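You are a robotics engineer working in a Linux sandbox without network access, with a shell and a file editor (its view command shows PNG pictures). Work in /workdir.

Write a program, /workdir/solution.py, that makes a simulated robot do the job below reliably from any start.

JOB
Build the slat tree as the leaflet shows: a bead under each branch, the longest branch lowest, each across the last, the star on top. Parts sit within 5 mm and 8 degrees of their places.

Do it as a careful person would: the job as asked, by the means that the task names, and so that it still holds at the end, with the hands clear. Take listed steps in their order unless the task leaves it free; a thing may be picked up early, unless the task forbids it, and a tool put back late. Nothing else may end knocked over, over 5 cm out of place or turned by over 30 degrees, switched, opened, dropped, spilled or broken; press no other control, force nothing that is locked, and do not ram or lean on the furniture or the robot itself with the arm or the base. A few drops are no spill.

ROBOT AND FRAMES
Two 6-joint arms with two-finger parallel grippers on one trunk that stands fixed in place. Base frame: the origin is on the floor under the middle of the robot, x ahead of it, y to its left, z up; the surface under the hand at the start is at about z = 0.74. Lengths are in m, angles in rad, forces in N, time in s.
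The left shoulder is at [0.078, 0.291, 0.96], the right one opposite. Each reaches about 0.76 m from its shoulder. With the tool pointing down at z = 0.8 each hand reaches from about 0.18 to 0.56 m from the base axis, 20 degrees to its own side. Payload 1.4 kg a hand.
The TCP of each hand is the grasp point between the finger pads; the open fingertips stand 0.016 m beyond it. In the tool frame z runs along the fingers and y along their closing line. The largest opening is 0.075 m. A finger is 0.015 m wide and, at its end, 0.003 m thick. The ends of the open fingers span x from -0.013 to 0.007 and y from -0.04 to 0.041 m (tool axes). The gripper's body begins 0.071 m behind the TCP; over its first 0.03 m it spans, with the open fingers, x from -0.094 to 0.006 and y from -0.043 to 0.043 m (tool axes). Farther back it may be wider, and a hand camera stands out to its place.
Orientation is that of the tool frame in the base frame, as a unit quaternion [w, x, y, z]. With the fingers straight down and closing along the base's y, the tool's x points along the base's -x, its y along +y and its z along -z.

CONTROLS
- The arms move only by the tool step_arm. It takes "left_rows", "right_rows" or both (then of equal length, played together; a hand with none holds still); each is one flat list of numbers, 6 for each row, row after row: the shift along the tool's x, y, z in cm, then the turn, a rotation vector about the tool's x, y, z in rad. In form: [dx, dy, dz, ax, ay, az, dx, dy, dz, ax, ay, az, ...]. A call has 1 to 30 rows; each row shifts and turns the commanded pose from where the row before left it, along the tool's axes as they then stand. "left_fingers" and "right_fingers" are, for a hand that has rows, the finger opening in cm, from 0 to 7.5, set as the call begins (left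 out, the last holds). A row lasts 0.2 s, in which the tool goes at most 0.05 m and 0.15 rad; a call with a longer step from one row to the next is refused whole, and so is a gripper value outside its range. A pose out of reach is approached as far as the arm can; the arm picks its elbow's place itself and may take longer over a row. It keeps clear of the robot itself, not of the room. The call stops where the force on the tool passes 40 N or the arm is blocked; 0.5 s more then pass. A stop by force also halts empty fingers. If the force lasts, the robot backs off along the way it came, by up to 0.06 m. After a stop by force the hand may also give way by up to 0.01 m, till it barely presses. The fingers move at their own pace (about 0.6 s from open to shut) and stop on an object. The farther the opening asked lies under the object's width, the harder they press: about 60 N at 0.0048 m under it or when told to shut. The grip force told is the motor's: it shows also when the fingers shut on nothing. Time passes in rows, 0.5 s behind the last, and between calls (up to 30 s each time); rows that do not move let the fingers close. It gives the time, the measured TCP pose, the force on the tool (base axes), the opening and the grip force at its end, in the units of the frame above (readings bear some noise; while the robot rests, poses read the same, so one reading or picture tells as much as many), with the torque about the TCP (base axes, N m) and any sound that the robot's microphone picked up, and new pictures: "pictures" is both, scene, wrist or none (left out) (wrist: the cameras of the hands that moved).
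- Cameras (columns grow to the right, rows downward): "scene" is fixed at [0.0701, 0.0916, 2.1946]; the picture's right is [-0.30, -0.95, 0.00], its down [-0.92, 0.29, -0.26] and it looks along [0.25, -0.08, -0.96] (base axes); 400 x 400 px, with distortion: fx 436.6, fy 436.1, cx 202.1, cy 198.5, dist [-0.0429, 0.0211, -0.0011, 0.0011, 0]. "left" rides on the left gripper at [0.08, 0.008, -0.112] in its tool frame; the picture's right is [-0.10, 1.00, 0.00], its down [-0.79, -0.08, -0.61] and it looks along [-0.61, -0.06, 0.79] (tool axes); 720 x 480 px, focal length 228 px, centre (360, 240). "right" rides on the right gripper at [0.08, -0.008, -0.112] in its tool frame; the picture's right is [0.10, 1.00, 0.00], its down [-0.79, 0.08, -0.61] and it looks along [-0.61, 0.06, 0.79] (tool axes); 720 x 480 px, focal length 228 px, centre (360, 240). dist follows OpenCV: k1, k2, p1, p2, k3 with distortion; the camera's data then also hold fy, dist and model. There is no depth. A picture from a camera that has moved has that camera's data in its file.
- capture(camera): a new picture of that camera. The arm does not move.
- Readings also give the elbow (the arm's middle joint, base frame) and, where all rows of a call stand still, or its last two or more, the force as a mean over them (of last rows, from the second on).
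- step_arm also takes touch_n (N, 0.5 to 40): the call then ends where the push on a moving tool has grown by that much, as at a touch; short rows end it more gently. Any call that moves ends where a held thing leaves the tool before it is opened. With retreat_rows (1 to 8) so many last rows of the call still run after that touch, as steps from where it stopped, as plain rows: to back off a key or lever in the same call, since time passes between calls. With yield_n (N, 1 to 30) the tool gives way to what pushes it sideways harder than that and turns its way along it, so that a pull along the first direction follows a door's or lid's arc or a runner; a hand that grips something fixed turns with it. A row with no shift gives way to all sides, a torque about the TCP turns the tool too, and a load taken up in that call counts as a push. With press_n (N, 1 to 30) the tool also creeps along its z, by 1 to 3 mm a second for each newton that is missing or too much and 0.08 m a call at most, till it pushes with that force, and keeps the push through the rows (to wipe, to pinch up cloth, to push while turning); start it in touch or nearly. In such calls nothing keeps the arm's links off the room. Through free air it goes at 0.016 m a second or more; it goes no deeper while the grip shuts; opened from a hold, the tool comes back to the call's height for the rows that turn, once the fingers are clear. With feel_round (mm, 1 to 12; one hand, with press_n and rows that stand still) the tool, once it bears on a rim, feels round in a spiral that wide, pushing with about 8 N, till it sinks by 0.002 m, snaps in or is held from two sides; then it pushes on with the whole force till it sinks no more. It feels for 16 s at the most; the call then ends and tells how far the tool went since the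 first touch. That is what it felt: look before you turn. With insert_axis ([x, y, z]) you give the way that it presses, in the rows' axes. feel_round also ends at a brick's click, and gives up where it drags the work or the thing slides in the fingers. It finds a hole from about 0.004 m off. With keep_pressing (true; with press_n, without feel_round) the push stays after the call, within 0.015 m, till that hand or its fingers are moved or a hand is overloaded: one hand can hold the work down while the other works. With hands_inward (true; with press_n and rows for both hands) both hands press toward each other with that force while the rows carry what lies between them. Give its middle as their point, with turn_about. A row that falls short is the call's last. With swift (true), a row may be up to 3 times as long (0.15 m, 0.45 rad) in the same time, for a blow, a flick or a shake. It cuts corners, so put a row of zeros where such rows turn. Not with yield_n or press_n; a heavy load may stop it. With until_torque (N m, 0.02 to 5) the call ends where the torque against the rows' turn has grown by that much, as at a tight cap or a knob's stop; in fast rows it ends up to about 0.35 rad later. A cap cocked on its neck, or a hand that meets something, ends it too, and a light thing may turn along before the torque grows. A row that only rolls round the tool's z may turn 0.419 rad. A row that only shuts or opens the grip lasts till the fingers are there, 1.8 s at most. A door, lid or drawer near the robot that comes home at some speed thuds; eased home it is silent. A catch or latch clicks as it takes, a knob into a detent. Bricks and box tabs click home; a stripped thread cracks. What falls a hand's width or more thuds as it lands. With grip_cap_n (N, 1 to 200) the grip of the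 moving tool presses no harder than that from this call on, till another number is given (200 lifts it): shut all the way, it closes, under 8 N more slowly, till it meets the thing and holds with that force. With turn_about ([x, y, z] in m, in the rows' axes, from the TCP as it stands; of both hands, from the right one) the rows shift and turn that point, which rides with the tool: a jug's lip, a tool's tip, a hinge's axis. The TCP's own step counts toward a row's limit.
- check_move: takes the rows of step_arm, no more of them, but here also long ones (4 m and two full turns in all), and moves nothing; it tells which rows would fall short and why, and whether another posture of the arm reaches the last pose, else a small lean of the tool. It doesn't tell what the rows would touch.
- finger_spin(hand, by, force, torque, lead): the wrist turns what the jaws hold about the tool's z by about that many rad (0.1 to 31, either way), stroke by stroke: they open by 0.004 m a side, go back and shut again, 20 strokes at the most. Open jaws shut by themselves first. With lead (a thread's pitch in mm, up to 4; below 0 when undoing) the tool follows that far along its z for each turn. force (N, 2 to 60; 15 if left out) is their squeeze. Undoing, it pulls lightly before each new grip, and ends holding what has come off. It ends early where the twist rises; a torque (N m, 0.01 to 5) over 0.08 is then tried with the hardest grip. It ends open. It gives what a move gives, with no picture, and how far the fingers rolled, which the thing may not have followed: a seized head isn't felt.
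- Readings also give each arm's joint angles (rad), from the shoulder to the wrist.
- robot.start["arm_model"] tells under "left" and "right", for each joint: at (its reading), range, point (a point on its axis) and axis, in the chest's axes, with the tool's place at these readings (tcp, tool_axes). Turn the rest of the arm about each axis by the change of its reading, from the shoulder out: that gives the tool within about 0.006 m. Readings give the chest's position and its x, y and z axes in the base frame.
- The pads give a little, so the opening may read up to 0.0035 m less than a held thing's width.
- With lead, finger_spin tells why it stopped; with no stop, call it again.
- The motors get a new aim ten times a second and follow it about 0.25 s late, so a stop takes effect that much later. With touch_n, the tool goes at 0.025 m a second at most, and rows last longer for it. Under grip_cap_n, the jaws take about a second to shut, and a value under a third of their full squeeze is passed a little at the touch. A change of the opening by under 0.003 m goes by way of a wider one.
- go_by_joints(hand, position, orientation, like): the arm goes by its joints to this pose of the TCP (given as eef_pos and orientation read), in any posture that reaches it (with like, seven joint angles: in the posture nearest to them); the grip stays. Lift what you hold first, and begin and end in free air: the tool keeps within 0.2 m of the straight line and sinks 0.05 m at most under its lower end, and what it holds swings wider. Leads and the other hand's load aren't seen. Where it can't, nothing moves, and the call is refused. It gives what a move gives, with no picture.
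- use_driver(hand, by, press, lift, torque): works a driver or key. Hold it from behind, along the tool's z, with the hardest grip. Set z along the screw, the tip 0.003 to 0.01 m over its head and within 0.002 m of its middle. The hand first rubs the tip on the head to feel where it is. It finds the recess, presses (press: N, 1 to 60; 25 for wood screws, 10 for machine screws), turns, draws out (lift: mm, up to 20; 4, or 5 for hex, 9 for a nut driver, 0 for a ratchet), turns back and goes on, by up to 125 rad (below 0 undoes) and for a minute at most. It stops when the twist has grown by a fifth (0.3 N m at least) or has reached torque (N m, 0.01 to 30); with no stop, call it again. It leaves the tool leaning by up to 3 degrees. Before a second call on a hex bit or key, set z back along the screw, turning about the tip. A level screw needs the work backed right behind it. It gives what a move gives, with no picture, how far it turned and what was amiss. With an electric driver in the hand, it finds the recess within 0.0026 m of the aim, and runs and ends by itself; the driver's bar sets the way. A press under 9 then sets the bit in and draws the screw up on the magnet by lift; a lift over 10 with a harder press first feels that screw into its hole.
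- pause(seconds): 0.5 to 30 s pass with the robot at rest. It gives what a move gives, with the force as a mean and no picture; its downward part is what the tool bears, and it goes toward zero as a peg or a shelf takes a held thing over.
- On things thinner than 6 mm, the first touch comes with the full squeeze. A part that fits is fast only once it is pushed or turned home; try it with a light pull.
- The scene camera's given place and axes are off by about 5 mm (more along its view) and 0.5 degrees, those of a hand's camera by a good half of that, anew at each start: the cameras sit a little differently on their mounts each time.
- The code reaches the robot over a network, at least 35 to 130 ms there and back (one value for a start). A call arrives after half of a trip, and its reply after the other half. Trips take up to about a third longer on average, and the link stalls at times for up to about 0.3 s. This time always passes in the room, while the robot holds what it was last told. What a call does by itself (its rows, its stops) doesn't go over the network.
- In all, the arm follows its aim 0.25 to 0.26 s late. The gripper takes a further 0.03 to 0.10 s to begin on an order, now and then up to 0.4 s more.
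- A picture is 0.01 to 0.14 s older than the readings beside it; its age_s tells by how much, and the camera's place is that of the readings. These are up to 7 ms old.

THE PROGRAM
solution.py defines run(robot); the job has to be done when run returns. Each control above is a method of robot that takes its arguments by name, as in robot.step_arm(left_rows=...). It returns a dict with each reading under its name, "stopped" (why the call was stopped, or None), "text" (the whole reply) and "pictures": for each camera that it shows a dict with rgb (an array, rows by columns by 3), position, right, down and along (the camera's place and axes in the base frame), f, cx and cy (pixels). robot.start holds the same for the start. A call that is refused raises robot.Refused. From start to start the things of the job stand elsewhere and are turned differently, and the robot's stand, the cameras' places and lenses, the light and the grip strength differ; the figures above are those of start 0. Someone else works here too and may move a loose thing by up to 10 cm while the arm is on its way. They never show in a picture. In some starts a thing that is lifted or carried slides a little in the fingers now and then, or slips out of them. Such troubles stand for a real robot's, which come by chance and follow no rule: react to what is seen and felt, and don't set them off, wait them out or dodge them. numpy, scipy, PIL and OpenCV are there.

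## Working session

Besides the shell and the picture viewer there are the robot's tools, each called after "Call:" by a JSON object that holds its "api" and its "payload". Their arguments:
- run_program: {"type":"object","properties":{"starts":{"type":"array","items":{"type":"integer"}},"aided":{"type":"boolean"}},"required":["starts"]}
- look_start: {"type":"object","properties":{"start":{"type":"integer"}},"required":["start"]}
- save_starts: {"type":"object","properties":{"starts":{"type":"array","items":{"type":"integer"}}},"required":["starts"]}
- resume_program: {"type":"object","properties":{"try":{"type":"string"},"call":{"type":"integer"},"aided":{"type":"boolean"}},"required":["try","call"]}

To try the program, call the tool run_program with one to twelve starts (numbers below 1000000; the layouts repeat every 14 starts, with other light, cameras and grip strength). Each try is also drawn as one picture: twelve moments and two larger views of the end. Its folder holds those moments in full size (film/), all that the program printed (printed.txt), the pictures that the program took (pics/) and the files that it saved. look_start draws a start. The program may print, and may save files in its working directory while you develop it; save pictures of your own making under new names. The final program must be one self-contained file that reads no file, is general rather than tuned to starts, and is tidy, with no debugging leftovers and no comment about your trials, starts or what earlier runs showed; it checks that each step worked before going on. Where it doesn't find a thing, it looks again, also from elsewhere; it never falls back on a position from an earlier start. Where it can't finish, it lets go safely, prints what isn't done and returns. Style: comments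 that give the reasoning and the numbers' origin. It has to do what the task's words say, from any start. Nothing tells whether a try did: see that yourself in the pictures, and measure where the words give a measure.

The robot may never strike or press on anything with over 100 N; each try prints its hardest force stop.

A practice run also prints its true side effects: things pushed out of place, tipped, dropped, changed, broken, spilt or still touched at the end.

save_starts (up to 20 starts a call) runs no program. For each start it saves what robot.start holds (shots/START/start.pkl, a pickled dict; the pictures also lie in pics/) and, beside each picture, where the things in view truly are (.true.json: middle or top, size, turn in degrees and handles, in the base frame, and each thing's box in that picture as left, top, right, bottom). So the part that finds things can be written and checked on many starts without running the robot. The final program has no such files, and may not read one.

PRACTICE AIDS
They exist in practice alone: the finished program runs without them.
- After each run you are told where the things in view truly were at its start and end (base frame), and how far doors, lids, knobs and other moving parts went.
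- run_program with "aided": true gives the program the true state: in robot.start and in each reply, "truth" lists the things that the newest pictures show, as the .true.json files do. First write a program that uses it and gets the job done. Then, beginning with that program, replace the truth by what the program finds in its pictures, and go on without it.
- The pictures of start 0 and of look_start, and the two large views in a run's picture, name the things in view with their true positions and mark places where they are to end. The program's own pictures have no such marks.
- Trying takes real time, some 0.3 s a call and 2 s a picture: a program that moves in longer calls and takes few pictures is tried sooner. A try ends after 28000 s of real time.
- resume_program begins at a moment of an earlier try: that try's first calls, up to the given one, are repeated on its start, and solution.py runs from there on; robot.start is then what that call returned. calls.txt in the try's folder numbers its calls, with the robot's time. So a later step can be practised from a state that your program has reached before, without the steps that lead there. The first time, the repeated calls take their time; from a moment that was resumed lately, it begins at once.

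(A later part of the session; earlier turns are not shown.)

```bash
cd /workdir; cat src/g_plan.py
```

```text
# ---------------------------------------------------------------- planning

PAD = np.array([-0.002, 0, 0.008])  # the middle of the pads' last 15 mm, in tool axes
FLOOR_GAP = 0.002  # under the fingertips at a grip
LIFT = 0.016  # straight up from the table: clears a tray's rim
ARRIVAL, HOVER = 0.02, 0.007  # between a part and the tip or hole, when it arrives and when it is lined up
RELEASE, RETREAT = 0.012, 0.045  # how far the fingers open, and then draw back, at the tree
MAX_DROP = 0.072  # a part may slide down the trunk's last bit: from under a hand's width it lands softly
LEANS = np.array([-40, -28, -15, 0, 15, 28, 36, 42, 47, 52, 58, 64]) * DEG


def pinches(shape, T):
    """Where two fingers can hold a part: middle, closing line (its own axes) and width."""
    x, y, z = np.eye(3)
    if shape is BEAD:
        level = math.atan2(T[2, 0], -T[2, 1])
        turns = np.arange(0, 180, 15) * DEG if abs(T[2, 2]) > 0.97 else [level]
        return [(0 * z, rot_z(turn) @ x, BEAD_WIDTH) for turn in turns]
    if shape is STAR:  # on its faces, clear of the socket, or on its two side points
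        return [(0.008 * z, y, STAR_WIDTH), (0.011 * z, x, 0.055)]
    if shape is TRUNK:
        return [(along * z, line, TRUNK_WIDTH) for along in np.linspace(-0.04, 0.04, 5) for line in (x, y)]
    # Held 28 mm from its hole, a branch keeps the trunk clear of the gripper's body.
    end = shape.length / 2 - BRANCH_POINT - 0.006
    return [(side * along * x, y, BRANCH_WIDTH) for along in {min(end, 0.028), min(end, 0.05), end} for side in (-1, 1)]


def symmetries(shape):
    """The turns that leave a part looking the same."""
    flips = [np.eye(3)] if shape is STAR else [np.eye(3), rot_x(math.pi)]
    return [pose(rot_z(turn) @ flip) for flip in flips for turn in np.arange(0, 6.28, shape.period or 15 * DEG)]


def raised(T, by):
    return shifted(T, by * UP)


def backed(tool, by):
    return shifted(tool, -by * tool[:3, 2])


def lean_of(tool):
    return math.atan2(-tool[2, 0], -tool[2, 2])


def strain(arm, *tools):
    """A cost that grows as these poses near the arm's limits (infinite beyond them) or poses that have failed."""
    cost = 0
    for tool in tools:
        room = arm.motors_for(tool)[1]
        if room < 0.025:
            return math.inf
        failures = sum(norm((tool - T) * [0.1, 0.1, 0.1, 1]) < 0.025 for T in arm.failed)  # 25 mm or 10 degrees
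        cost = max(cost, 0.08 / room + 0.3 * failures)
    return cost


class Grip:
    """A way for an arm to hold a part; local is the part's pose in tool axes."""

    def __init__(self, arm, shape, local, width, cost=0.0):
        self.arm, self.shape, self.local, self.width, self.cost = arm, shape, local, width, cost

    def tool(self, T):
        return T @ inv(self.local)

    def slid(self, local):
        return Grip(self.arm, self.shape, local, self.width)

    def closed(self, T):
        """The grip that has come about with the tool where it is: the pads have squared and centred the part."""
        spin = math.remainder(math.atan2(self.local[1, 1], self.local[1, 0]), math.pi / 2)  # a bead's axes may lie any way
        return self.slid(pose(self.local[:3, :3] @ rot_z(spin), (inv(self.arm.tool) @ T)[:3, 3] * [1, 0, 1]))

    def rise(self, T):
        """How much higher the fingers have to be to clear what the part lies on; infinite if the camera is too low."""
        tool, floor = self.tool(T), apply(T, self.shape.corners)[:, 2].min()
        rise = max(0, floor + FLOOR_GAP - lowest(finger_pieces(tool, self.width + 0.01)))
        return rise if lowest(body_pieces(tool)) + rise > TABLE_Z + TRAY_FLOOR + 0.004 else math.inf

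    def squeeze(self, opening):
        """A cost for fingers that pass the part closely."""
        return 40 * max(0, self.width + 0.02 - opening)

    def approach(self, T):
        """The tool's poses on its way to the part, the grip last."""
        tool = raised(self.tool(T), min(self.rise(T), 0.004))
        return [backed(raised(tool, LIFT), 0.04 if self.shape is STAR else 0.025), raised(tool, LIFT), tool]

    def opening(self, T, room):
        """The widest opening with which the hand gets at the part past its neighbours, or None."""
        way = self.approach(T)
        if (strain(self.arm, *way) < math.inf and room.clear(self.arm.links(way[-1]), 0.015)
                and room.clear(finger_pieces(way[-1], self.width), 0.0015)  # or they would pinch a tray's rim too
                and all(room.clear(body_pieces(tool), 0.006) for tool in way[::-1])):
            for spare in (0.022, 0.015, 0.009):
                opening = min(self.width + spare, OPEN)
                if all(room.clear(finger_pieces(tool, opening), margin)
                       for tool, margin in zip(way[::-1], (spare / 6, spare / 6, 0.006))):
                    return opening
        return None


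def grips(arms, shape, T):
    """All grips on a part at this pose that are in reach and keep the hand off the floor."""
    found = []
    for (middle, line, width), sign in product(pinches(shape, T), (-1, 1)):
        across = sign * T[:3, :3] @ line
        if abs(across[2]) > 0.5:
            continue
        level = rot_z(math.atan2(-across[0], across[1])) @ rot_x(math.asin(across[2]))
        for lean in LEANS:
            R = level @ hand_axes(0, lean)
            tool = pose(R, apply(T, middle) - R @ PAD)
            costs = {arm: strain(arm, tool) for arm in arms}
            rise = Grip(None, shape, inv(tool) @ T, width).rise(T) if min(costs.values()) < math.inf else math.inf
            if rise < 0.008:  # half of the pads' length
                found += [Grip(arm, shape, inv(raised(tool, rise)) @ T, width, cost + 10 * norm(middle) + 10 * width)
                          for arm, cost in costs.items() if cost < math.inf]
    return found


class Seat:
    """A part's place in the tree: its poses there, and how far it slides along the trunk to get there."""

    def __init__(self, base, shape, height, slide, turns):
        self.base, self.shape, self.slide = base, shape, slide
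        self.locals = [pose(rot_z(turn), height * UP) @ S for turn in turns for S in symmetries(shape)]
        self.known = {}

    def pose(self, local, above=0.0):
        return self.base.T @ raised(local, above)

    def lean(self, local, above):
        """How far that pose is off the plumb line through the stand's hole."""
        foot = apply(self.base.T, (STAND_DEPTH - self.base.shape.height) / 2 * UP)
        return (self.pose(local, above)[:3, 3] - foot) * [1, 1, 0]

    def fill(self, part, local):
        """Let a part ride on the seat's base. Trunk and holes have about 0.6 mm of play, which allows some 2 degrees."""
        play = [0.02, 0.02, 0.02, 0.002, 0.002, 0.001] if self.shape is TRUNK else [0.015, 0.015, 0.03, 4e-4, 4e-4, 7e-4]
        part.parent = self.base
        return part.expect(pose(rot_z(yaw_of(local)), local[:3, 3]), play)

    def recall(self, method, grip, local, *more):
        """Many grips end in the same hand pose; each of these is worked out only once."""
        key = method, grip.arm, *grip.tool(local).round(3).flat
            self.known[key] = method(grip, local, *more)

    def strain(self, grip, local):
        """The cost of reaching the seat with this grip; infinite where it can't."""
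        high, low = (grip.tool(self.pose(local, above)) for above in (self.slide + ARRIVAL, 0))
        between_fingers = self.shape.kind == "branch" and grip.local[2, 3] < PAD[2]
        if between_fingers or low[2, 2] > 0.3 or lean_of(low) < 0:
            return math.inf
        return strain(grip.arm, high, low, backed(low, RETREAT))

    def drop(self, grip, local, room):
        """How far above the seat the hand has to let go; infinite where that is too far."""
        reached = math.inf
        for above in np.linspace(self.slide + HOVER, 0, 2 + int(self.slide / 0.008)):
            tool = grip.tool(self.pose(local, above))
            fingers = finger_pieces(tool, grip.width + RELEASE)
            rest = body_pieces(tool) + hand_pieces(backed(tool, RETREAT), grip.width + RELEASE) + grip.arm.links(tool)
            if not (room.clear(fingers, 0.0005) and room.clear(rest, 0.004) and lowest(rest) > TABLE_Z + 0.01):
                break
            reached = above
        allowed = 0 if self.shape in (TRUNK, STAR) else min(max(self.slide - 0.025, 0), MAX_DROP)
        return reached if reached <= allowed else math.inf


Plan = namedtuple("Plan", "cost part grip goal")


def cheapest(plans):
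    return min(filter(None, plans), key=lambda plan: plan.cost, default=None)


def first(plans):
    return next(filter(None, plans), None)


def plan_mount(rig, part, T, seat, held=None):
    """The best way to take the part from pose T into the tree, or None; the goal is its pose on the seat's base."""
    room = rig.room(part)
    options = []
    for grip, local in product([held] if held else grips(rig.arms, part.shape, T), seat.locals):
        cost = seat.recall(seat.strain, grip, local)
        if cost < (2.0 if held else 1.0):  # leaves some degrees for lining up
            options.append((grip.cost + cost + abs(lean_of(grip.tool(seat.pose(local))) - 45 * DEG), grip, local))
    openings, best = {held: OPEN}, Plan(math.inf, part, None, None)
    for cost, grip, local in sorted(options, key=lambda option: option[0]):
        if cost > best.cost - 0.2:
            break
        if openings.get(grip, True):
            cost += 3 * seat.recall(seat.drop, grip, local, room)
            if cost < best.cost and grip not in openings:
                openings[grip] = grip.opening(T, room)
            if openings.get(grip):
                best = cheapest([best, Plan(cost + grip.squeeze(openings[grip]), part, grip, local)])
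    return best if best.grip else None


def open_grips(arms, shape, T, room):
    """The grips that get past the neighbours, each with its cost, about the cheapest first."""
    for grip in sorted(grips(arms, shape, T), key=lambda grip: grip.cost):
        opening = grip.opening(T, room)
        if opening:
            yield grip, grip.cost + grip.squeeze(opening)


def free_poses(rig, part):
    """Poses to put a part down in, with either side up: random ones clear of the other things, at last where it lay."""
    scene, shape, random = rig.scene, part.shape, np.random.default_rng(0)
    stand = scene.all(STAND)[0]
    rooms = rig.room(part), rig.room(part, stand)
    flips = [S for S in symmetries(shape) if S[0, 0] > 0.999]
    for n in range(3000):
        # On the stand's rim a bead lies high enough for a flat grip, which takes it all down the trunk.
        high = shape is BEAD and n % 2
        xy = stand.xy + 0.044 * rot_z(random.uniform(0, 6.28))[:2, 0] if high else random.uniform((0.25, -0.5), (0.62, 0.5))
        T = lying(shape, n % 2 if shape is STAR else 0, random.uniform(0, 6.28), xy, scene.floor(xy, shape))
        if scene.on_table(xy) and rooms[high].clear(shape.pieces(T), 0.015):
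            yield [T @ S for S in flips]
    yield [T for T in part.lay_at if part.parent and rooms[0].clear(shape.core.pieces(T), 0)]


def plan_shift(rig, part, T, seat, held=None):
    """The best way to put the part down at a goal from which either hand can mount it (if there is a seat), or None."""
    def put_downs():
        for goals in free_poses(rig, part) if takes else ():
            options = [Plan(cost + strain(grip.arm, grip.tool(goal)) + norm(goal[:2, 3] - T[:2, 3]), part, grip, goal)
                       for (grip, cost), goal in product(takes, goals) if grip.tool(goal)[2, 2] < 0]
            for plan in sorted(options, key=lambda plan: plan.cost)[:3]:
                opening = plan.grip.rise(plan.goal) < 0.004 and plan.grip.opening(plan.goal, room)
                if opening:
                    yield plan._replace(cost=plan.cost + plan.grip.squeeze(opening))
                    break

    room = rig.room(part)
    takes = [(held, 0)] if held else list(islice(open_grips(rig.arms, part.shape, T, room), 24))
    if not seat:
        return first(put_downs())
    pairs = ((plan, plan_mount(rig, part, plan.goal, seat)) for plan in islice(put_downs(), 80))
    return cheapest(islice((plan._replace(cost=plan.cost + onward.cost) for plan, onward in pairs if onward), 6))


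def plan_put(rig, arm, seat=None):
    """A way to put down what a hand holds; if the part has slid so that there is none, one for the grip as it was taken."""
    part = arm.held
    return first(plan_shift(rig, part, part.T, goal, grip)
                 for grip in (arm.taken.slid(part.local), arm.taken) for goal in dict.fromkeys([seat, None]))


def perch(tool):
    """Where the fingertips wait before and after a push."""
    return backed(raised(tool, HOVER), ARRIVAL)


def tips(arms, shape, T, point, sink):
    """Poses, as grips, that set a corner of the shut fingertips at a point, or into a hole there; the best first."""
    found = []
    for yaw, lean, roll in product(np.arange(0, 360, 15) * DEG, np.arange(25, 61, 5) * DEG, np.arange(0, 360, 20) * DEG):
        R = hand_axes(yaw, lean) @ rot_z(roll)
        corner, *sides = FINGER_LINE[[3, 1, 4] if R[2, 0] < 0 else [4, 3, 5]] * [1, 0, 1] @ R.T
        slope = min((side - corner)[2] / norm(side - corner) for side in sides)
        if slope > 0.33:
            tool = pose(R, point - corner - sink * 0.007 * slope * UP)  # in a hole it sinks by about 7 mm times this sine
            found += [Grip(arm, shape, inv(tool) @ T, 0, strain(arm, tool, perch(tool)) - 3 * slope) for arm in arms]
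    return sorted((tip for tip in found if tip.cost < math.inf), key=lambda tip: tip.cost)


def passable(tip, way, room, margin=0.002):
    """A part's poses on a way, as far as the shut hand can follow them, and come and leave there."""
    def free(T):
        return all(strain(tip.arm, tool) < math.inf and lowest(body_pieces(tool)) > TABLE_Z + 0.014
                   and room.clear(finger_pieces(tool, SHUT), margin)
                   and room.clear(body_pieces(tool) + tip.arm.links(tool), 0.006)
                   for tool in (tip.tool(T), perch(tip.tool(T))))

    return list(takewhile(free, way))


def drag_gap(shape, T, room):
    """The distance that a pushed part's core keeps from other things: 8 mm, or less if it starts near them."""
    return np.clip(room.clearance(shape.core.pieces(T)) - 0.002, 0, 0.008)


def drag_way(rig, shape, T, room, longest):
    """The poses on the best free way over the table to a place where the part can be gripped."""
    gap = drag_gap(shape, T, room)
    queue, tried, best = [(0, [(0, 0)])], set(), []
    while queue and queue[0][0] < longest:
        length, cells = heapq.heappop(queue)
        if cells[-1] not in tried:
            tried.add(cells[-1])
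            way = [shifted(T, rot_z(yaw_of(T)) @ [*cell, 0] * 0.012) for cell in cells]
            if length and not (rig.scene.on_table(way[-1][:2, 3], 0) and room.clear(shape.core.pieces(way[-1]), gap)):
                continue
            for _, cost in islice(open_grips(rig.arms, shape, way[-1], room), 3 * (length > 0.02)):
                if length + 0.1 * max(0, cost - 1.1) < longest:  # an easy grip is worth some centimetres more
                    longest, best = length + 0.1 * max(0, cost - 1.1), way
            for step in product((-1, 0, 1), repeat=2):
                heapq.heappush(queue, (length + 0.012 * norm(step), cells + [tuple(np.add(cells[-1], step))]))
    return best


def plan_drag(rig, part):
    """For a part that no hand can grip: a pull by its hole toward a better place (the goal is its way), or None."""
    shape, T, room = part.shape, part.T, rig.room(part)
    hooks = tips(rig.arms, shape, T, T[:3, 3] + shape.height / 2 * UP, True) if shape.rims and abs(T[2, 2]) > 0.9 else []
    margins = 0.002, -0.001  # if need be, the fingers use the millimetre by which a rim is taken too thick
    hooks = [hook for hook in hooks if passable(hook, [T], room, margins[-1])]
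    way = drag_way(rig, shape, T, room, 0.6)[:22] if hooks else []  # over 0.25 m, it turns by a few degrees only
    best = Plan(0, part, None, [T])
    for margin, hook in product(margins, hooks):
        if passable(hook, way[len(best.goal):][:1], room, margin):
            best = max(best, Plan(hook.cost, part, hook, passable(hook, way, room, margin)), key=lambda plan: len(plan.goal))
    return best if best.grip else None


def plan_push(rig, part, spot, ahead, shift):
    """A push that comes at a slat's side along ahead and shifts this spot on its middle line, or None."""
    T, room, itself = part.T, rig.room(part), Room([part])
    for behind in (0.014, 0.02, 0.026):  # a leaning finger meets the top edge some 10 mm before its tip would
        way = [T] + between(T, shifted(T, shift + (behind - 0.01) * ahead), 0.012)
        for tip in tips(rig.arms, part.shape, T, spot - (part.shape.width / 2 + behind) * ahead, False):
            if itself.clear(hand_pieces(tip.tool(T), SHUT), 0.002) and len(passable(tip, way, room)) == len(way):
                return Plan(tip.cost, part, tip, way)
    return None


def plan_turn(rig, part):
    """For a long part that can't be dragged either: a push at one end that swings it to a better place, or None."""
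    shape, T, room = part.shape, part.T, rig.room(part)
    half = T[:3, 2] * TRUNK_LENGTH / 2 if shape is TRUNK else T[:3, 0] * shape.length / 2
    gap, itself = drag_gap(shape, T, room), Room([part])
    for angle, end in product(np.array([35, -35, 25, -25, 15, -15]) * DEG, (half, -half) if half.any() else ()):
        # Pushed three quarters of the way out, a slat turns about a point halfway out on its other side.
        spot, pivot = T[:3, 3] + 0.75 * end, T[:3, 3] - 0.5 * end
        swings = [pose(rot_z(share * angle), pivot) @ pose(p=-pivot) for share in np.linspace(0.2, 1, 5)]
        if all(room.clear(shape.core.pieces(S @ T), gap) for S in swings) and drag_way(rig, shape, swings[-1] @ T, room, 0.1):
            plan = plan_push(rig, part, spot, np.sign(angle) * np.cross(UP, end) / norm(end), apply(swings[-1], spot) - spot)
            if plan:
                return plan
    return None


def plan_topple(rig, part):
    """For a branch or bead that has come to stand on its side: a push near its top that lays it flat, or None."""
    shape, T, room = part.shape, part.T, rig.room(part)
    turns = (0, 180, 30, 210, -30, 150) if shape is BEAD else (0, 180)
    sides = [rot_z(yaw_of(T) + turn * DEG)[:, 1] for turn in turns] if shape.rims and abs(T[2, 2]) < 0.9 else []
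    sides.sort(key=lambda side: -room.clearance(shape.pieces(shifted(T, shape.width * side))))
    return first(plan_push(rig, part, T[:3, 3] + shape.width / 4 * (UP + side), side, 0.02 * side) for side in sides)
```

```bash
cd /workdir; cat src/f_move.py; cat dev/fault.py dev/dbg.py dev/rec.py dev/short.py dev/ed.py
```

```text
# ---------------------------------------------------------------- moving

FRICTION_LAG = np.array([1.1, 4.2, 2.5, 11, 9.5, 10]) / 1000  # rad by which each motor trails its aim
LEAD = FRICTION_LAG + [BACKLASH, 0, 0, 0, 0, 0]
ROW_SHIFT, ROW_TURN = 0.04, 0.12  # four fifths of what a row may go
REARMOST = 0.1  # the hand stays ahead of the shoulders: what is behind them was not surveyed
BEARING = 7.5  # N upward; on the way down, friction alone reads as up to 6 N
# Hand poses (x, y, z, yaw toward the middle, lean) that show the whole table and turn every
# joint widely. They stay over the tallest loose part and short of the leaflet.
SURVEY = ((0.30, 0.17, 0.98, 0, 0), (0.37, 0.25, 0.99, 0, 10), (0.29, 0.42, 0.97, 0, 0),
          (0.47, 0.45, 1.00, 20, 20), (0.48, 0.30, 0.97, 70, 5), (0.45, 0.14, 1.00, 80, 40),
          (0.50, 0.15, 1.00, 0, 40), (0.45, 0.14, 0.88, 35, 30), (0.50, 0.33, 0.90, 0, 20),
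          (0.36, 0.42, 0.91, -70, 15), (0.26, 0.28, 0.95, 80, 0))


class Room:
    """The obstacles about an arm."""

    def __init__(self, things, pieces=()):
        pieces = [piece for thing in things for piece in thing.pieces()] + list(pieces)
        self.solids = [(solid, inv(T), apply(T, solid.dots)) for solid, T in pieces]
        self.low = np.array([dots.min(0) for _, _, dots in self.solids])
        self.high = np.array([dots.max(0) for _, _, dots in self.solids])

    def clearance(self, pieces, enough=0.02, stop=0.0):
        """The pieces' least distance from the obstacles, as far as it lies between stop and enough."""
        least = enough
        for solid, T in pieces:
            dots = apply(T, solid.dots)
            gaps = np.maximum(self.low - dots.max(0), dots.min(0) - self.high).max(1)
            for k in np.flatnonzero(gaps < least):
                other, back, its_dots = self.solids[k]
                least = min(least, other.clearance(apply(back, dots)), solid.clearance(apply(inv(T), its_dots)))
                if least < stop:
                    return least
        return least

    def clear(self, pieces, margin):
        return self.clearance(pieces, margin, margin) >= margin


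def lowest(pieces):
    return min((solid.corners @ T[2, :3]).min() + T[2, 3] for solid, T in pieces)


def apart(a, b):
    """About how far the hand goes between two postures: each joint's turn times its usual lever."""
    return norm((b - a) * [0.55, 0.45, 0.4, 0.25, 0.2, 0.12])


def joint_line(a, b):
    """Postures from a (left out) to b, the hand going about 12 mm from one to the next."""
    return list(np.linspace(a, b, 2 + int(apart(a, b) / 0.012))[1:])


def route(arm, goal, room, berth):
    """The corners of a way to a posture that gives everything a berth (less near its ends), or None.

    From both ends, straight legs are tried toward random postures till they meet.
    """
    def free(q):
        margin = min(berth, *(gap + 0.12 * apart(q, end) for end, gap in ends))
        pieces, tool = arm.pieces(q), arm.frames(q)[-1]
        return (lowest(pieces) > TABLE_Z + TRAY_FLOOR + margin and apart(arm.solve(tool)[0], q) < 1e-3
                and tool[0, 3] > REARMOST and arm.body_room(q) > tightest and room.clear(pieces, margin))

    def grow(ways, to):
        way = min(ways, key=lambda way: apart(way[-1], to) + 0.05 * len(way))
        line = joint_line(way[-1], to)
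        steps = list(takewhile(free, line))
        if len(steps) < len(line):
            steps = steps[:-2]
        ways.append(way + steps[-1:])
        return ways[-1]

    start, random = arm.now.q, np.random.default_rng(0)
    ends = [(q, min(room.clearance(arm.pieces(q), stop=-1), lowest(arm.pieces(q)) - TABLE_Z - TRAY_FLOOR) - 0.003)
            for q in (start, goal)]
    tightest = min(0, arm.body_room(start), arm.body_room(goal)) - 0.002
    sides = [[start]], [[goal]]
    for n, spread in enumerate(np.linspace(0, 1, 200) ** 0.5 if room.clear(arm.pieces(goal), 0) else ()):
        via = start + (goal - start) * random.uniform() + 0.7 * spread * (random.normal(size=6) - [0, 1, 0, 0, 0, 0])
        here = grow(sides[n % 2], via.clip(arm.limits[:, 0] + 0.02, arm.limits[:, 1] - 0.02))
        there = grow(sides[1 - n % 2], here[-1])
        if apart(here[-1], there[-1]) < 1e-6:
            rest, corners = (here + there[-2::-1])[::-1 if n % 2 else 1], []
            while len(rest) > 1:  # leave out needless corners
                rest = rest[next(k for k in range(len(rest) - 1, 0, -1)
                                 if k == 1 or all(map(free, joint_line(rest[0], rest[k])))):]
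                corners.append(rest[0])
            return corners
    return None


class Rig:
    """Moves both arms by their true, calibrated poses, and takes their pictures."""

    def __init__(self, robot):
        self.robot, self.scene = robot, Scene()
        self.arms = [Arm(name, robot.start) for name in ("left", "right")]

    def other(self, arm):
        return self.arms[arm is self.arms[0]]

    def read(self, reply):
        for arm in self.arms:
            arm.now = Posture(arm, reply, arm.now)
            arm.now.lag = arm.solve(arm.aim)[0] - arm.now.q

    def play(self, ways, fingers=None, **options):
        """One call through these postures for each arm. Each joint is aimed ahead by its friction and backlash."""
        aims = {arm: arm.aim for arm in ways}
        for arm, way in ways.items():
            rows, last = [], arm.now.q
            for q in way:
                arm.heading, last = np.clip(arm.heading + (q - last) / (FRICTION_LAG / 2 + 0.001), -1, 1), q
                aim = shifted(arm.frames(q + LEAD * arm.heading)[-1], arm.trim)
                step, aims[arm] = inv(aims[arm]) @ aim, aim
                arm.trim *= math.exp(-norm(step[:3, 3]) / 0.25)  # 0.25 m away, it says little
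                rows += np.r_[100 * step[:3, 3], rotvec(step[:3, :3])].tolist()
            options[arm.name + "_rows"] = rows or [0.0] * (6 if fingers is None else 24)
            if fingers is not None:
                options[arm.name + "_fingers"] = 100 * min(fingers, OPEN)
        reply = self.robot.step_arm(**options)
        for arm in ways:
            arm.aim = aims[arm]
        self.read(reply)
        LOG('HEARD', reply.get('heard')) if reply.get('heard') else 0
        if reply["stopped"] or any(norm(arm.aim - arm.now.read) > 0.12 or norm((arm.aim - arm.now.read)[:3, 3]) > 0.025
                                   for arm in ways):
            for arm in ways:
                self.hold_still(arm)
            raise arm.mishap(arm.true_frames(last)[-1], reply["stopped"] or "fell short of its way")
        return reply

    def hold_still(self, arm):
        """At the start or after a stop, only a move to a stated pose tells what is commanded: the one where the tool is."""
        arm.aim, arm.trim = arm.now.read, np.zeros(3)
        x, y, z, w = Rotation.from_matrix(arm.aim[:3, :3]).as_quat()
        self.read(self.robot.go_by_joints(hand=arm.name, position=arm.aim[:3, 3].tolist(),
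                                          orientation=[w, x, y, z], like=np.insert(arm.now.q, 2, 0).tolist()))

    def relax(self, arm):
        """Where the tool rests farther off its aim than friction explains, as after a load, aim where it is."""
        off = inv(arm.aim) @ arm.now.read
        if norm(off[:3, 3]) > 0.009 or norm(rotvec(off[:3, :3])) > 0.03:
            self.hold_still(arm)

    def grip(self, arm, opening, force=200):
        self.play({arm: []}, opening, grip_cap_n=force)

    def release(self, arm, opening):
        """Open the fingers, anew if a stop halts them."""
        arm.held = None
        for _ in range(3):
            with suppress(Mishap):
                self.grip(arm, opening)
                break
        self.relax(arm)

    def follow(self, ways, pace=1.0, fingers=None):
        """Go along finely spaced postures, starting and ending gently."""
        courses = {}
        for arm, way in ways.items():
            way = np.array([arm.now.q, *way])
            tools = [arm.frames(q)[-1] for q in way]
            rows = [max(norm(B[:3, 3] - A[:3, 3]) / ROW_SHIFT, norm(B[:3, :3] - A[:3, :3]) / 2 ** 0.5 / ROW_TURN) + 1e-9
                    for A, B in zip(tools, tools[1:])]
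            courses[arm] = way, np.r_[0, np.cumsum(rows)] / pace
        longest = max(rows[-1] for _, rows in courses.values())
        calls = math.ceil(longest / 26)
        count = math.ceil(longest / calls) + min(4, math.ceil(2 * longest))
        speeds = np.minimum(np.minimum(np.arange(count) + 1, np.arange(count)[::-1] + 0.5), 4)
        for call in range(calls):
            shares = (call + np.cumsum(speeds) / speeds.sum()) / calls
            self.play({arm: np.array([np.interp(shares * rows[-1], rows, joint) for joint in way.T]).T
                       for arm, (way, rows) in courses.items()}, fingers)

    def glide(self, arm, *tools, pace=0.25):
        """Move the tool along straight lines through these poses."""
        way = [arm.motors_for(T) for A, B in zip((arm.tool, *tools), tools) for T in between(A, B, 0.005)]
        if way[-1][1] < 0:
            raise arm.mishap(tools[-1], "can't reach a pose")
        self.follow({arm: [q for q, leeway in way if leeway >= 0]}, pace)

    def correct(self, arm, miss):
        """Learn from a miss in free air: half of it is a steady offset, the rest is chance."""
        arm.trim = np.clip(arm.trim - miss / 2, -0.009, 0.009)

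    def settle(self, arm, tool):
        """Take up what friction and sag leave, till the pads are within 1.7 mm of their place and bear on nothing."""
        for left in range(4, -1, -1):
            miss, bears = apply(arm.tool, PAD) - apply(tool, PAD), arm.now.force[2] > BEARING
            LOG('settle', miss * 1e3, arm.now.force)
            if not bears and norm(miss) < (0.0017 if left else 0.004):
                return
            if bears:
                tool = raised(tool, 0.0015)
            else:
                self.correct(arm, miss)
            self.glide(arm, tool)
        raise arm.mishap(tool, "is held up")

    def room(self, *left_out, more=()):
        left_out = [*left_out, *(arm.held for arm in self.arms)]
        return Room([thing for thing in self.scene.things if thing not in left_out], more)

    def travel(self, arm, tool, fingers=math.nan, may_ask=True):
        """Go to a pose through free air, round whatever is in the way; the other arm may be asked to leave."""
        self.relax(arm)
        if fingers < arm.now.opening - 0.001:  # the way is gone with the narrower opening
            self.grip(arm, fingers)
        for berth, pace, ask in ((0.025, 1, False), (0.012, 0.4, False), (0.012, 0.4, may_ask)):
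            if ask:
                self.rest(self.other(arm), may_ask=False)
            corners = route(arm, arm.motors_for(tool)[0], self.room(more=self.other(arm).pieces()), berth)
            if corners:
                break
        else:
            raise arm.mishap(tool, "has no free way")
        for q in corners:
            self.follow({arm: joint_line(arm.now.q, q)}, pace * (0.7 if arm.held else 1.0))
        if fingers > arm.now.opening + 0.001:
            self.grip(arm, fingers)

    def rest(self, arm, may_ask=True):
        self.travel(arm, pose(hand_axes(0, 15 * DEG), [0.3, 0.42 * arm.side, 0.98]), may_ask=may_ask)

    def arrive(self, arm, way, fingers=math.nan):
        """Travel to the first of these poses; if the other arm is near any of them, it goes to its rest first."""
        room = Room([], self.other(arm).pieces())
        if not all(room.clear(arm.pieces(arm.motors_for(T)[0]), 0.04) for T in way):
            self.rest(self.other(arm))
        self.travel(arm, way[0], fingers)

    def look(self, *arms):
        """A view from each of these hands, at rest."""
        reply = self.play({arm: [] for arm in arms}, pictures="wrist")
        views = [View(arm, reply["pictures"][arm.name], self.other(arm)) for arm in arms]
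        for view in views:
            if view.arm.held:
                view.arm.held.parent = view
        return views

    def viewpoints(self, arm, points, hiders, room, distance, slope):
        """Free hand poses that show the points, nearest to that distance and downward slope first."""
        target, options = points.mean(0), []
        for yaw, farther, steeper, up in product(np.arange(-180, 180, 20) * DEG, (0, 0.05, 0.12, 0.2),
                                                 np.array([0, -12, 15]) * DEG, np.array([15, 32, 48]) * DEG):
            # "up" is the target's angle from the fingers' direction; the fingertips are at 30 degrees.
            R = hand_axes(yaw, math.pi / 2 - slope - steeper - up)
            eye = target - (distance + farther) * (rot_z(yaw) @ rot_y(slope + steeper))[:, 0]
            tool = pose(R, eye - R @ arm.mount[:3, 3])
            q, spare = arm.motors_for(tool)
            if spare > 0.08 and tool[0, 3] > REARMOST + 0.02:
                options.append((8 * farther + 2 * abs(steeper) + 0.3 * norm(q - arm.now.q), q, tool, eye))
        for _, q, tool, eye in sorted(options, key=lambda option: option[0]):
            pieces, hand = arm.pieces(q) + finger_pieces(tool, arm.widest()), hand_pieces(tool, arm.widest(), False)
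            if (lowest(pieces) > TABLE_Z + 0.03 and unhidden(eye, points, hiders + hand).mean() > 0.8
                    and room.clear(pieces, 0.03)):
                yield tool

    def survey(self):
        views = [View(arm, self.robot.start["pictures"][arm.name], self.other(arm)) for arm in self.arms]
        for arm in self.arms:
            self.hold_still(arm)
        for n, (x, y, z, yaw, lean) in enumerate(SURVEY):
            goals = {arm: pose(hand_axes(-arm.side * yaw * DEG, lean * DEG), [x, arm.side * y, z]) for arm in self.arms}
            # Open and nearly shut fingers hide different parts of the table.
            self.follow({arm: joint_line(arm.now.q, arm.motors_for(T)[0]) for arm, T in goals.items()},
                        fingers=OPEN if n % 3 == 1 else 0.01)
            views += self.look(*self.arms)
        self.scene.chart(views, self.arms)



# ---- dev only: injected faults
_take,_mount=Builder.take,Builder.mount
_cnt={}
_rng=np.random.default_rng(1)
DROPS={('trunk',1):0,('trunk',2):0.03,('bead',1):0.08,('48 mm branch',1):0.08,('star',1):0,('star',2):0.04}
MOVES={1,4}
SHORT=True
def _ftake(s,plan):
    _take(s,plan);n=plan.part.shape.name;_cnt[n]=_cnt.get(n,0)+1;arm=plan.grip.arm
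    if (n,_cnt[n]) in DROPS:
        h=DROPS[n,_cnt[n]]
        with suppress(Mishap):
            if h:s.glide(arm,raised(arm.tool,h)@pose(rot_z(.3)@rot_y(.1 if n=='trunk' else .3)))
        LOG('FAULT drop',n);s.grip(arm,arm.taken.width+.012)
        if n=='star':s.glide(arm,backed(arm.tool,.05))
        s.grip(arm,SHUT)
def _fmount(s,plan,seat):
    if len(s.tree) in MOVES:
        MOVES.discard(len(s.tree));st=s.tree[0];T=st.T;_rng=np.random.default_rng(len(REC.log))
        for _ in range(30):
            st.expect(shifted(T@pose(rot_z(_rng.uniform(-.35,.35))),rot_z(_rng.uniform(0,6.28))[:,0]*_rng.uniform(.04,.1)))
            seat=s.seat();p=plan_mount(s,plan.part,plan.part.T,seat,plan.grip)
            if p:LOG('FAULT move',(st.T-T)[:2,3]*1e3,(yaw_of(st.T)-yaw_of(T))/DEG);plan=p;break
        else:st.expect(T);seat=s.seat();plan=plan_mount(s,plan.part,plan.part.T,seat,plan.grip)
    return _mount(s,plan,seat)
Builder.take,Builder.mount=_ftake,_fmount
if SHORT:   # short tree: trunk, bead, 48 mm branch, star at the tip
    _seat,_step=Builder.seat,Builder.step
    KIT[3],KIT[15]=KIT[15],KIT[3];KIT[4],KIT[16]=KIT[16],KIT[4]
    def _fseat(s):
        if len(s.tree)!=4:return _seat(s)
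        foot=STAND_DEPTH-TRUNK_LENGTH/2+7*.028
        return Seat(s.tree[1],STAR,foot+STAR.height/2,TRUNK_LENGTH/2-foot,[0])
    def _fstep(s):
        if len(s.tree)==5:raise RuntimeError('short tree done')
        return _step(s)
    Builder.seat,Builder.step=_fseat,_fstep

# ---- dev only: logging
MAX_MISHAPS=18
import time as _t
np.set_printoptions(precision=2,suppress=True,linewidth=190)
_LF=open('log.txt','w');_N=[0];_T0=_t.process_time()
def LOG(*a):
    a=[round(float(x),4) if isinstance(x,(float,np.floating)) else x for x in a]
    print(f'[{len(REC.log)-1} {_t.process_time()-_T0:.0f}s]',*a,file=_LF,flush=True)
_KN={'tree bead':'bead','tree branch':'branch','log slice stand':'stand','square tree trunk':'trunk','tree top star':'star'}
def SHOW(tag,views,parts,marks):
    out=[]
    for p in parts:
        a,n=agreement(marks,p);s=f'{p.shape.kind} {a:.2f}/{n}'
        c=[q for q in REC.last.get('truth',[]) if _KN.get(q['name'])==p.shape.kind]
        if c:
            q=min(c,key=lambda q:norm(q['centre']-p.T[:3,3]));s+=f" d{((p.T[:3,3]-q['centre'])*1e3).round(1)} tilt {math.acos(min(1,abs(p.T[2,2])))/DEG:.1f}/{q['tilt']} yaw {yaw_of(p.T)/DEG:.1f}/{q['yaw']:.0f} z{q['centre'][2]}"
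        out.append(s)
    LOG(tag,' | '.join(out));ims=[]
    for v in views[:2]:
        m=v.maps;g=m[...,0];im=np.dstack([g*np.exp(-m[...,2]),g,g*np.exp(m[...,1])]).clip(0,255).astype(np.uint8)
        if not parts:ims.append(im[::-1,::-1]);continue
        o=np.int32(np.clip(v.project(parts[-1].T[:3,3])-[130,170],0,[460,220]));im=cv2.resize(im[o[1]:o[1]+260,o[0]:o[0]+260],None,fx=2,fy=2,interpolation=cv2.INTER_CUBIC)
        for p in parts:
            for so,T in p.pieces():
                P=apply(T,so.corners)
                if v.ahead(P)[:,2].min()>.01: cv2.polylines(im,[np.int32(((hull_of(v.project(P))-o+.5)*2-.5)*8)],True,(255,0,255),1,cv2.LINE_AA,3)
        for k in marks:
            if k.view is v:
                for u in k.pixels: cv2.circle(im,tuple(int(x) for x in (u-o+.5)*2),0,(255,255,0),-1)
        ims.append(im[::-1,::-1])
    cv2.imwrite(f'show_{len(REC.log)-1:04d}_{tag}.jpg',np.hstack(ims),[1,85])

# ---- dev only: record replies
import pickle as _pk, time as _tm
class _Rec:
    def __init__(s,robot):
        s.r=robot;s.start=robot.start;s.Refused=robot.Refused;s.log=[('start',{},s.slim(robot.start))];s.last=robot.start
    def slim(s,r):
        r=dict(r);r['pictures']={k:{a:b for a,b in p.items() if a!='rgb'} for k,p in (r.get('pictures') or {}).items()};return r
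    def __getattr__(s,n):
        def f(**k):
            try: r=getattr(s.r,n)(**k)
            except s.Refused as e:
                s.log.append((n,k,str(e)));raise
            s.log.append((n,k,s.slim(r)));s.last=r;return r
        return f
_run=run
def run(robot):
    global REC
    REC=_Rec(robot)
    try:_run(REC)
    finally:_pk.dump(REC.log,open('log.pkl','wb'))

# ---- dev only: stop early
_step0=Builder.step
def _sstep(s):
    if len(s.tree)==10:raise RuntimeError('short')
    return _step0(s)
Builder.step=_sstep
def sub(f,*pairs):
    import glob
    f=f if '/' in f else glob.glob(f'/workdir/src/{f}_*.py')[0];s=open(f).read()
    for a,b in zip(pairs[::2],pairs[1::2]):
        if isinstance(a,tuple):
            i=s.index(a[0]);j=s.index(a[1],i) if a[1] else len(s);s=s[:i]+b+s[j:]
        else:
            assert a in s,a
            s=s.replace(a,b)
    open(f,'w').write(s)
```

```bash
cd /workdir; grep -v -E "^\S* *(off|down|width|in hand)" runs/026_start47/log.txt | head -80; echo; head -40 runs/026_start40/log.txt
```

```text
[26 20s] stand stand 0.00/0 d[0.  1.3 0. ] tilt 0.0/0 yaw 175.4/-7 z0.758
[28 20s] stand stand 0.00/0 d[-0.2  0.4  0. ] tilt 0.0/0 yaw 173.8/-7 z0.758
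[30 20s] stand stand 0.00/0 d[-0.2  0.5  0. ] tilt 0.0/0 yaw 172.7/-7 z0.758
[30 21s] take trunk right 28.0 1.1264
[34 21s] before trunk 0.82/197 d[1.6 0.6 0.4] tilt 90.0/90 yaw -0.1/-90 z0.749
[35 21s] settle [-1.43 -0.46 -1.13] [-2.5  0.   3.8]
[36 21s] settle [2.27 0.87 0.58] [-6.3 -2.1  1.8]
[37 21s] settle [-0.3  -0.11 -1.02] [ 5.6  3.3 -0.1]
[38 21s] width 0.0089 0.01
[40 21s] held trunk 0.00/0 d[ 1.9  1.  -0.4] tilt 89.6/91 yaw 159.1/-90 z0.787
[40 21s] in hand 2 0.9858 1.1858 [ 0.07 -0.02  0.13] [0.04 0.11 0.08]
[40 22s] put trunk 0.7333
[43 22s] held trunk 0.00/0 d[0.6 1.8 0.1] tilt 89.2/91 yaw -138.4/-47 z0.783
[43 22s] in hand 2 0.9232 1.1232 [ 0.09 -0.04  0.16] [-0.03  0.63 -0.06]
[44 22s] settle [-3.19  1.11  0.21] [-2.4 -2.   3.3]
[45 22s] settle [-0.13  0.82 -0.25] [-4.6 -2.6  2.9]
[47 22s] take trunk left -40.0 0.3813
[53 23s] before trunk 0.98/193 d[ 1.8 -4.2 -0.1] tilt 90.0/90 yaw 42.5/-47 z0.745
[54 23s] settle [ 0.23 -1.04 -0.01] [-2.4  4.6  6.3]
[55 23s] width 0.0089 0.01
[57 23s] held trunk 0.00/0 d[ 1.5 -3.6  0.2] tilt 89.3/90 yaw 63.7/-47 z0.779
[57 23s] in hand 2 0.9898 1.1898 [ 0.42 -0.02  0.02] [ 0.09  0.15 -0.11]
[57 23s] mount trunk 0.1784
[63 23s] tree stand 0.63/502 d[-1.4 -0.4  0.9] tilt 0.1/0 yaw -6.0/-7 z0.758 | trunk 0.92/244 d[-1.2 -0.5  0.9] tilt 0.2/180 yaw -6.3/83 z0.914
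[63 23s] off 0.02 [-1.26  1.74 -0.4 ] [ 0.09  0.13 -0.3 ] [-0.7  0.   3. ]
[65 23s] tree stand 0.61/509 d[-1.3 -0.8  1. ] tilt 0.1/0 yaw -5.9/-7 z0.758 | trunk 0.92/254 d[-1.2 -1.4  0.8] tilt 0.2/180 yaw -6.1/84 z0.901
[65 23s] off 0.007 [-0.33  1.45 -0.74] [ 0.2   0.16 -0.17] [-1.3  2.   2.5]
[67 23s] tree stand 0.62/507 d[-0.9 -1.1  1.1] tilt 0.2/0 yaw -6.2/-7 z0.758 | trunk 0.90/257 d[-0.3 -1.4  1. ] tilt 0.1/180 yaw -6.1/84 z0.9
[67 23s] off 0.007 [-0.58 -0.51 -1.59] [ 0.11 -0.08  0.11] [-3.   5.7 -0.1]
[69 23s] tree stand 0.57/530 d[-1.7 -0.9  0.9] tilt 0.1/0 yaw -6.2/-7 z0.758 | trunk 0.90/236 d[-0.3 -0.8  0. ] tilt 0.4/180 yaw -5.9/84 z0.883
[69 23s] off -0.012 [ 0.63 -0.03 -0.39] [-0.03  0.41  0.26] [ 0.5 -0.8  2.3]
[71 24s] tree stand 0.62/589 d[-1.7 -0.2  0.7] tilt 0.0/0 yaw -6.2/-7 z0.758 | trunk 0.87/218 d[-0.8 -0.1  1.2] tilt 0.6/179 yaw -5.9/84 z0.866
[71 24s] down -0.004 [ 0.42 -0.28  2.61] [-0.7  1.6  6.3] miss [-0.06  0.04] lean [-0.13  0.09]
[72 24s] tree stand 0.62/588 d[-1.7 -0.3  0.7] tilt 0.0/0 yaw -6.2/-7 z0.758 | trunk 0.86/218 d[-0.8 -0.2  1.3] tilt 0.6/179 yaw -5.9/84 z0.866
[72 24s] off -0.028 [ 0.96 -0.25  0.09] [ 0.32 -0.49  0.23] [-2.3  1.8  7.4]
[75 24s] tree stand 0.58/535 d[-1.6 -2.1  0.7] tilt 0.2/0 yaw -6.2/-7 z0.758 | trunk 0.90/325 d[-0.6 -1.8  0.9] tilt 0.2/180 yaw -6.2/83 z0.866
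[75 24s] STANDS 2 [0.34 0.95]
[75 28s] take bead left 52.0 2.2161
[80 28s] before bead 0.87/42 d[ 0.1 -2.2 -0.2] tilt 0.0/0 yaw 137.2/51 z0.748
[81 28s] settle [ 0.7  -0.3   1.38] [-5.6  4.2  3.8]
[82 28s] width 0.0257 0.027
[84 28s] held bead 0.00/0 d[ 0.2 -1.6  1.5] tilt 0.2/0 yaw 137.5/52 z0.775
[84 28s] in hand 2 0.8434 1.0434 [-0.58 -0.03 -0.15] [ 0.04 -0.06 -0.05]
[84 32s] put bead 1.588
[87 32s] held bead 0.00/0 d[ 0.8 -1.3 -0.2] tilt 0.5/0 yaw 103.5/18 z0.815
[87 32s] in hand 2 0.8326 1.0326 [-0.49  0.11  0.12] [-0.21 -0.6   0.27]
[88 32s] settle [-0.83 -0.34  0.59] [0.2 1.2 3.4]
[90 34s] take bead left 58.0 1.145
[94 34s] before bead 0.86/28 d[-0.6 -0.1  0. ] tilt 0.0/0 yaw 103.8/18 z0.784
[95 34s] settle [-1.15  0.68  0.59] [-0.7  1.9  3.2]
[96 34s] width 0.0258 0.027
[98 35s] held bead 0.00/0 d[ 0.4  0.2 -0.2] tilt 0.6/1 yaw 104.2/19 z0.812
[98 35s] in hand 2 0.8762 1.0762 [0.71 0.13 1.39] [ 0.02  0.14 -0.04]
[98 35s] mount bead 0.3382
[103 35s] tree stand 0.82/76 d[-0.4 -1.  -0. ] tilt 0.0/0 yaw -6.2/-7 z0.758 | trunk 0.95/260 d[ 0.1 -0.6  0. ] tilt 0.1/180 yaw -6.2/83 z0.866 | bead 0.95/43 d[-0.1 -0.1 -0.9] tilt 0.3/0 yaw 173.7/89 z1.014
[103 35s] off 0.02 [ 0.98 -0.61  0.58] [-0.11  0.28 -0.15] [-0.8  4.6 -1.5]
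[105 35s] tree stand 0.85/76 d[-0.4 -0.7  0. ] tilt 0.0/0 yaw -6.2/-7 z0.758 | trunk 0.94/274 d[ 0.1 -0.2  0.2] tilt 0.1/180 yaw -6.2/83 z0.866 | bead 0.96/42 d[-0.3 -0.2 -0.2] tilt 0.2/0 yaw 173.6/89 z1.0
[105 35s] off 0.007 [-1.22  0.02  0.04] [ 0.02  0.33 -0.21] [ 0.5 -0.7  2.8]
[107 35s] tree stand 0.89/76 d[-0.5 -0.8 -0. ] tilt 0.0/0 yaw -6.2/-7 z0.758 | trunk 0.94/274 d[ 0.  -0.5  0.2] tilt 0.1/180 yaw -6.2/83 z0.866 | bead 0.92/42 d[-0.4 -0.4 -0.4] tilt 0.2/0 yaw 173.6/89 z1.0
[107 35s] off 0.007 [-1.23  0.   -0.05] [-0.    0.3  -0.27] [-1.5  3.9  1.4]
[109 35s] tree stand 0.87/76 d[-0.5 -1.1  0.1] tilt 0.0/0 yaw -6.2/-7 z0.758 | trunk 0.94/265 d[-0.2 -0.8  0.6] tilt 0.1/180 yaw -6.2/83 z0.866 | bead 0.95/40 d[ 0.  -0.6 -0.9] tilt 0.2/0 yaw 173.6/89 z0.982
[109 35s] off -0.012 [-0.65 -0.03  0.02] [-0.09  0.11 -0.19] [-0.1  0.2  2.2]
[112 35s] tree stand 0.85/140 d[-0.1 -1.4  0.4] tilt 0.0/0 yaw -6.2/-7 z0.758 | trunk 0.89/279 d[-0.1 -1.2  0.9] tilt 0.2/180 yaw -6.2/83 z0.866 | bead 0.91/38 d[ 0.4 -1.3 -0.6] tilt 0.5/0 yaw 173.6/89 z0.954
[112 35s] down 0.1694 [-0.85 -1.26  0.04] [-0.6  0.6  3.6] miss [-0.79 -0.11] lean [-0.98 -0.14]
[114 35s] tree stand 0.83/223 d[ 0.6 -1.   0.6] tilt 0.0/0 yaw -6.2/-7 z0.758 | trunk 0.85/305 d[ 0.2 -0.3  0.2] tilt 0.3/180 yaw -6.2/83 z0.866 | bead 0.85/41 d[-1.7  0.2 -0.9] tilt 0.4/0 yaw 174.1/89 z0.927
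[114 35s] down 0.1418 [1.82 1.59 0.29] [-0.3  0.9  3.1] miss [0.43 0.58] lean [0.62 0.84]
[116 35s] tree stand 0.75/295 d[-2.  -1.3  1. ] tilt 0.0/0 yaw -6.2/-7 z0.758 | trunk 0.80/279 d[-1.1 -1.1  1.5] tilt 0.2/180 yaw -6.2/83 z0.866 | bead 0.93/34 d[-1.5 -0.8 -0.2] tilt 0.2/0 yaw 174.2/89 z0.898
[116 35s] down 0.1142 [-0.12 -0.27 -0.47] [0.2 0.6 2.7] miss [0.36 0.1 ] lean [0.62 0.18]
[118 36s] tree stand 0.69/356 d[-2.  -0.8  1.3] tilt 0.0/0 yaw -6.2/-7 z0.758 | trunk 0.74/236 d[-1.5 -0.7 -0.3] tilt 0.7/179 yaw -6.2/83 z0.867 | bead 0.87/36 d[-0.1 -0.1  0.3] tilt 0.4/0 yaw 174.2/89 z0.871
[118 36s] down 0.0866 [0.27 0.33 0.57] [-1.4  0.   3.7] miss [0.03 1.32] lean [0.07 2.89]
[120 36s] tree stand 0.63/404 d[-2.4 -0.6  0.7] tilt 0.1/0 yaw -6.2/-7 z0.758 | trunk 0.73/198 d[-2.2 -0.9 -0.6] tilt 0.2/180 yaw -6.2/83 z0.867 | bead 0.89/37 d[-1.9 -0.5 -0.6] tilt 0.2/0 yaw 173.7/89 z0.842
[120 36s] down 0.059 [-0.37 -0.08 -1.57] [-3.3  5.4  2.9] miss [-0.21  0.1 ] lean [-0.61  0.28]
[123 36s] tree stand 0.61/364 d[-2.  -2.3  0.6] tilt 0.1/0 yaw -6.2/-7 z0.758 | trunk 0.89/259 d[-1.2 -2.4  1.2] tilt 0.3/180 yaw -6.2/83 z0.866
[123 36s] STANDS 3 [0.73 0.94]
[123 36s] take 180 mm branch left 42.0 0.9241
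[128 36s] before branch 0.89/112 d[ 1.  -0.2 -0.3] tilt 0.0/0 yaw 87.4/-93 z0.75
[129 36s] settle [-1.19 -0.31  0.44] [-0.4 -0.4  3.1]
[130 36s] width 0.0229 0.024
[132 36s] held branch 0.00/0 d[ 1.4 -1.1  0.8] tilt 0.3/1 yaw 87.2/-93 z0.784
[132 37s] in hand 2 0.9026 1.1026 [0.35 0.04 0.45] [ 0.12 -0.19  0.22]

[26 20s] stand stand 0.00/0 d[-2.7  0.6  0. ] tilt 0.0/0 yaw -151.4/-61 z0.758
[28 20s] stand stand 0.00/0 d[-1.7  0.6  0. ] tilt 0.0/0 yaw -150.4/-61 z0.758
[30 20s] stand stand 0.00/0 d[-2.2 -0.8  0. ] tilt 0.0/0 yaw -145.3/-61 z0.758
[30 20s] take trunk right 0.0 2.2286
[33 20s] before trunk 0.95/229 d[0.5 0.3 0.4] tilt 90.0/90 yaw 6.6/-83 z0.749
[34 20s] settle [-0.42 -0.85 -0.62] [-12.6  -0.7   1.7]
[35 20s] width 0.0089 0.01
[37 21s] held trunk 0.00/0 d[-0.2 -0.3  0.6] tilt 90.0/90 yaw -94.9/-84 z0.791
[37 21s] in hand 2 0.9846 1.1846 [0.1  0.06 0.21] [-0.   -0.15  0.21]
[37 21s] mount trunk 1.3893
[41 21s] tree stand 0.64/309 d[-0.2  2.   0.9] tilt 0.0/0 yaw 29.5/-61 z0.758 | trunk 0.95/303 d[-0.1 -0.7 -0.2] tilt 0.9/1 yaw 29.7/-60 z0.912
[41 21s] off 0.02 [-4.33 -5.74 -3.54] [-0.53  0.65  0.21] [ 4.3  2.2 -1.5]
[43 21s] tree stand 0.67/311 d[-0.2  2.3  0.9] tilt 0.0/0 yaw 29.5/-61 z0.758 | trunk 0.97/315 d[-0.4  0.3  0.4] tilt 0.4/1 yaw 29.4/-61 z0.902
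[43 21s] off 0.007 [-0.89 -1.64 -0.  ] [-0.31  0.26 -0.13] [-3.5 -3.1  3.3]
[45 21s] tree stand 0.65/310 d[-0.   2.2  1. ] tilt 0.1/0 yaw 29.4/-61 z0.758 | trunk 0.96/315 d[-0.5 -1.1 -0.6] tilt 0.3/0 yaw 29.3/-60 z0.901
[45 21s] off 0.007 [-0.75 -1.81 -2.07] [-0.27  0.06 -0.12] [-2.6 -1.5  4. ]
[47 21s] tree stand 0.63/309 d[-0.   2.3  0.9] tilt 0.0/0 yaw 29.3/-61 z0.758 | trunk 0.96/312 d[-0.1 -0.6  0.6] tilt 0.3/0 yaw 29.4/-60 z0.904
[47 21s] off 0.007 [1.58 1.26 2.15] [ 0.06 -0.36  0.06] [-2.  -3.1 -0.2]
[49 21s] tree stand 0.65/310 d[-0.4  2.3  0.9] tilt 0.1/0 yaw 29.2/-61 z0.758 | trunk 0.96/311 d[-0.2 -0.5  0.5] tilt 0.2/0 yaw 29.6/-60 z0.903
[49 21s] off 0.007 [0.43 1.2  1.05] [ 0.02 -0.22  0.4 ] [ 2.1  2.5 -1.2]
[51 21s] tree stand 0.65/297 d[-0.2  2.   0.9] tilt 0.0/0 yaw 29.2/-61 z0.758 | trunk 0.94/311 d[-0.5 -0.4 -0.6] tilt 0.5/0 yaw 28.6/-61 z0.89
[51 21s] off -0.012 [ 0.64 -0.9   5.98] [ 0.25 -0.49 -0.59] [-1.5 -1.5  4.9]
[53 21s] tree stand 0.65/302 d[-1.2  1.1  0.9] tilt 0.0/0 yaw 29.3/-61 z0.758 | trunk 0.63/313 d[-0.2  2.3  1.3] tilt 1.2/2 yaw 28.8/-61 z0.889
[53 21s] off -0.028 [ 5.3   4.33 22.96] [ 1.06 -0.62 -0.44] [-2.7 -1.8  7.4]
[54 21s] MISHAP the trunk did not go on
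[55 22s] held trunk 0.00/0 d[0.5 0.9 2.1] tilt 0.9/2 yaw 29.5/-60 z0.912
[55 22s] in hand 2 0.9091 1.1091 [ 0.   -0.1  -1.88] [ 0.    3.69 -0.02]
[59 22s] stand stand 0.00/0 d[-2.2  1.5  0. ] tilt 0.0/0 yaw 28.4/-61 z0.758
[61 22s] stand stand 0.00/0 d[-1.7  2.   0. ] tilt 0.0/0 yaw 32.7/-61 z0.758
[63 22s] stand stand 0.00/0 d[-3.2 -0.8  0. ] tilt 0.0/0 yaw 31.6/-61 z0.758
[63 23s] put trunk 1.3056
[65 23s] held trunk 0.00/0 d[ 0.6  0.3 -0.8] tilt 89.8/93 yaw -47.3/-92 z0.79
[65 23s] in hand 2 0.9184 1.1184 [ 0.01 -0.07 -1.92] [0.   3.85 0.11]
[66 23s] settle [-0.9  -0.25  2.2 ] [-1.  -0.5  6.1]
[67 23s] settle [ 1.57 -0.1   1.53] [-5.6 -2.   4.9]
[68 23s] settle [ 1.03 -0.03 -0.25] [0.2 1.  4.7]
[70 23s] take trunk right -15.0 0.9219
[72 23s] before trunk 0.95/257 d[0.3 0.3 0.1] tilt 90.0/90 yaw -1.9/-92 z0.745
[73 23s] settle [-0.1  -0.16 -0.56] [-0.8 -0.1  1.9]
[74 23s] width 0.0088 0.01
```

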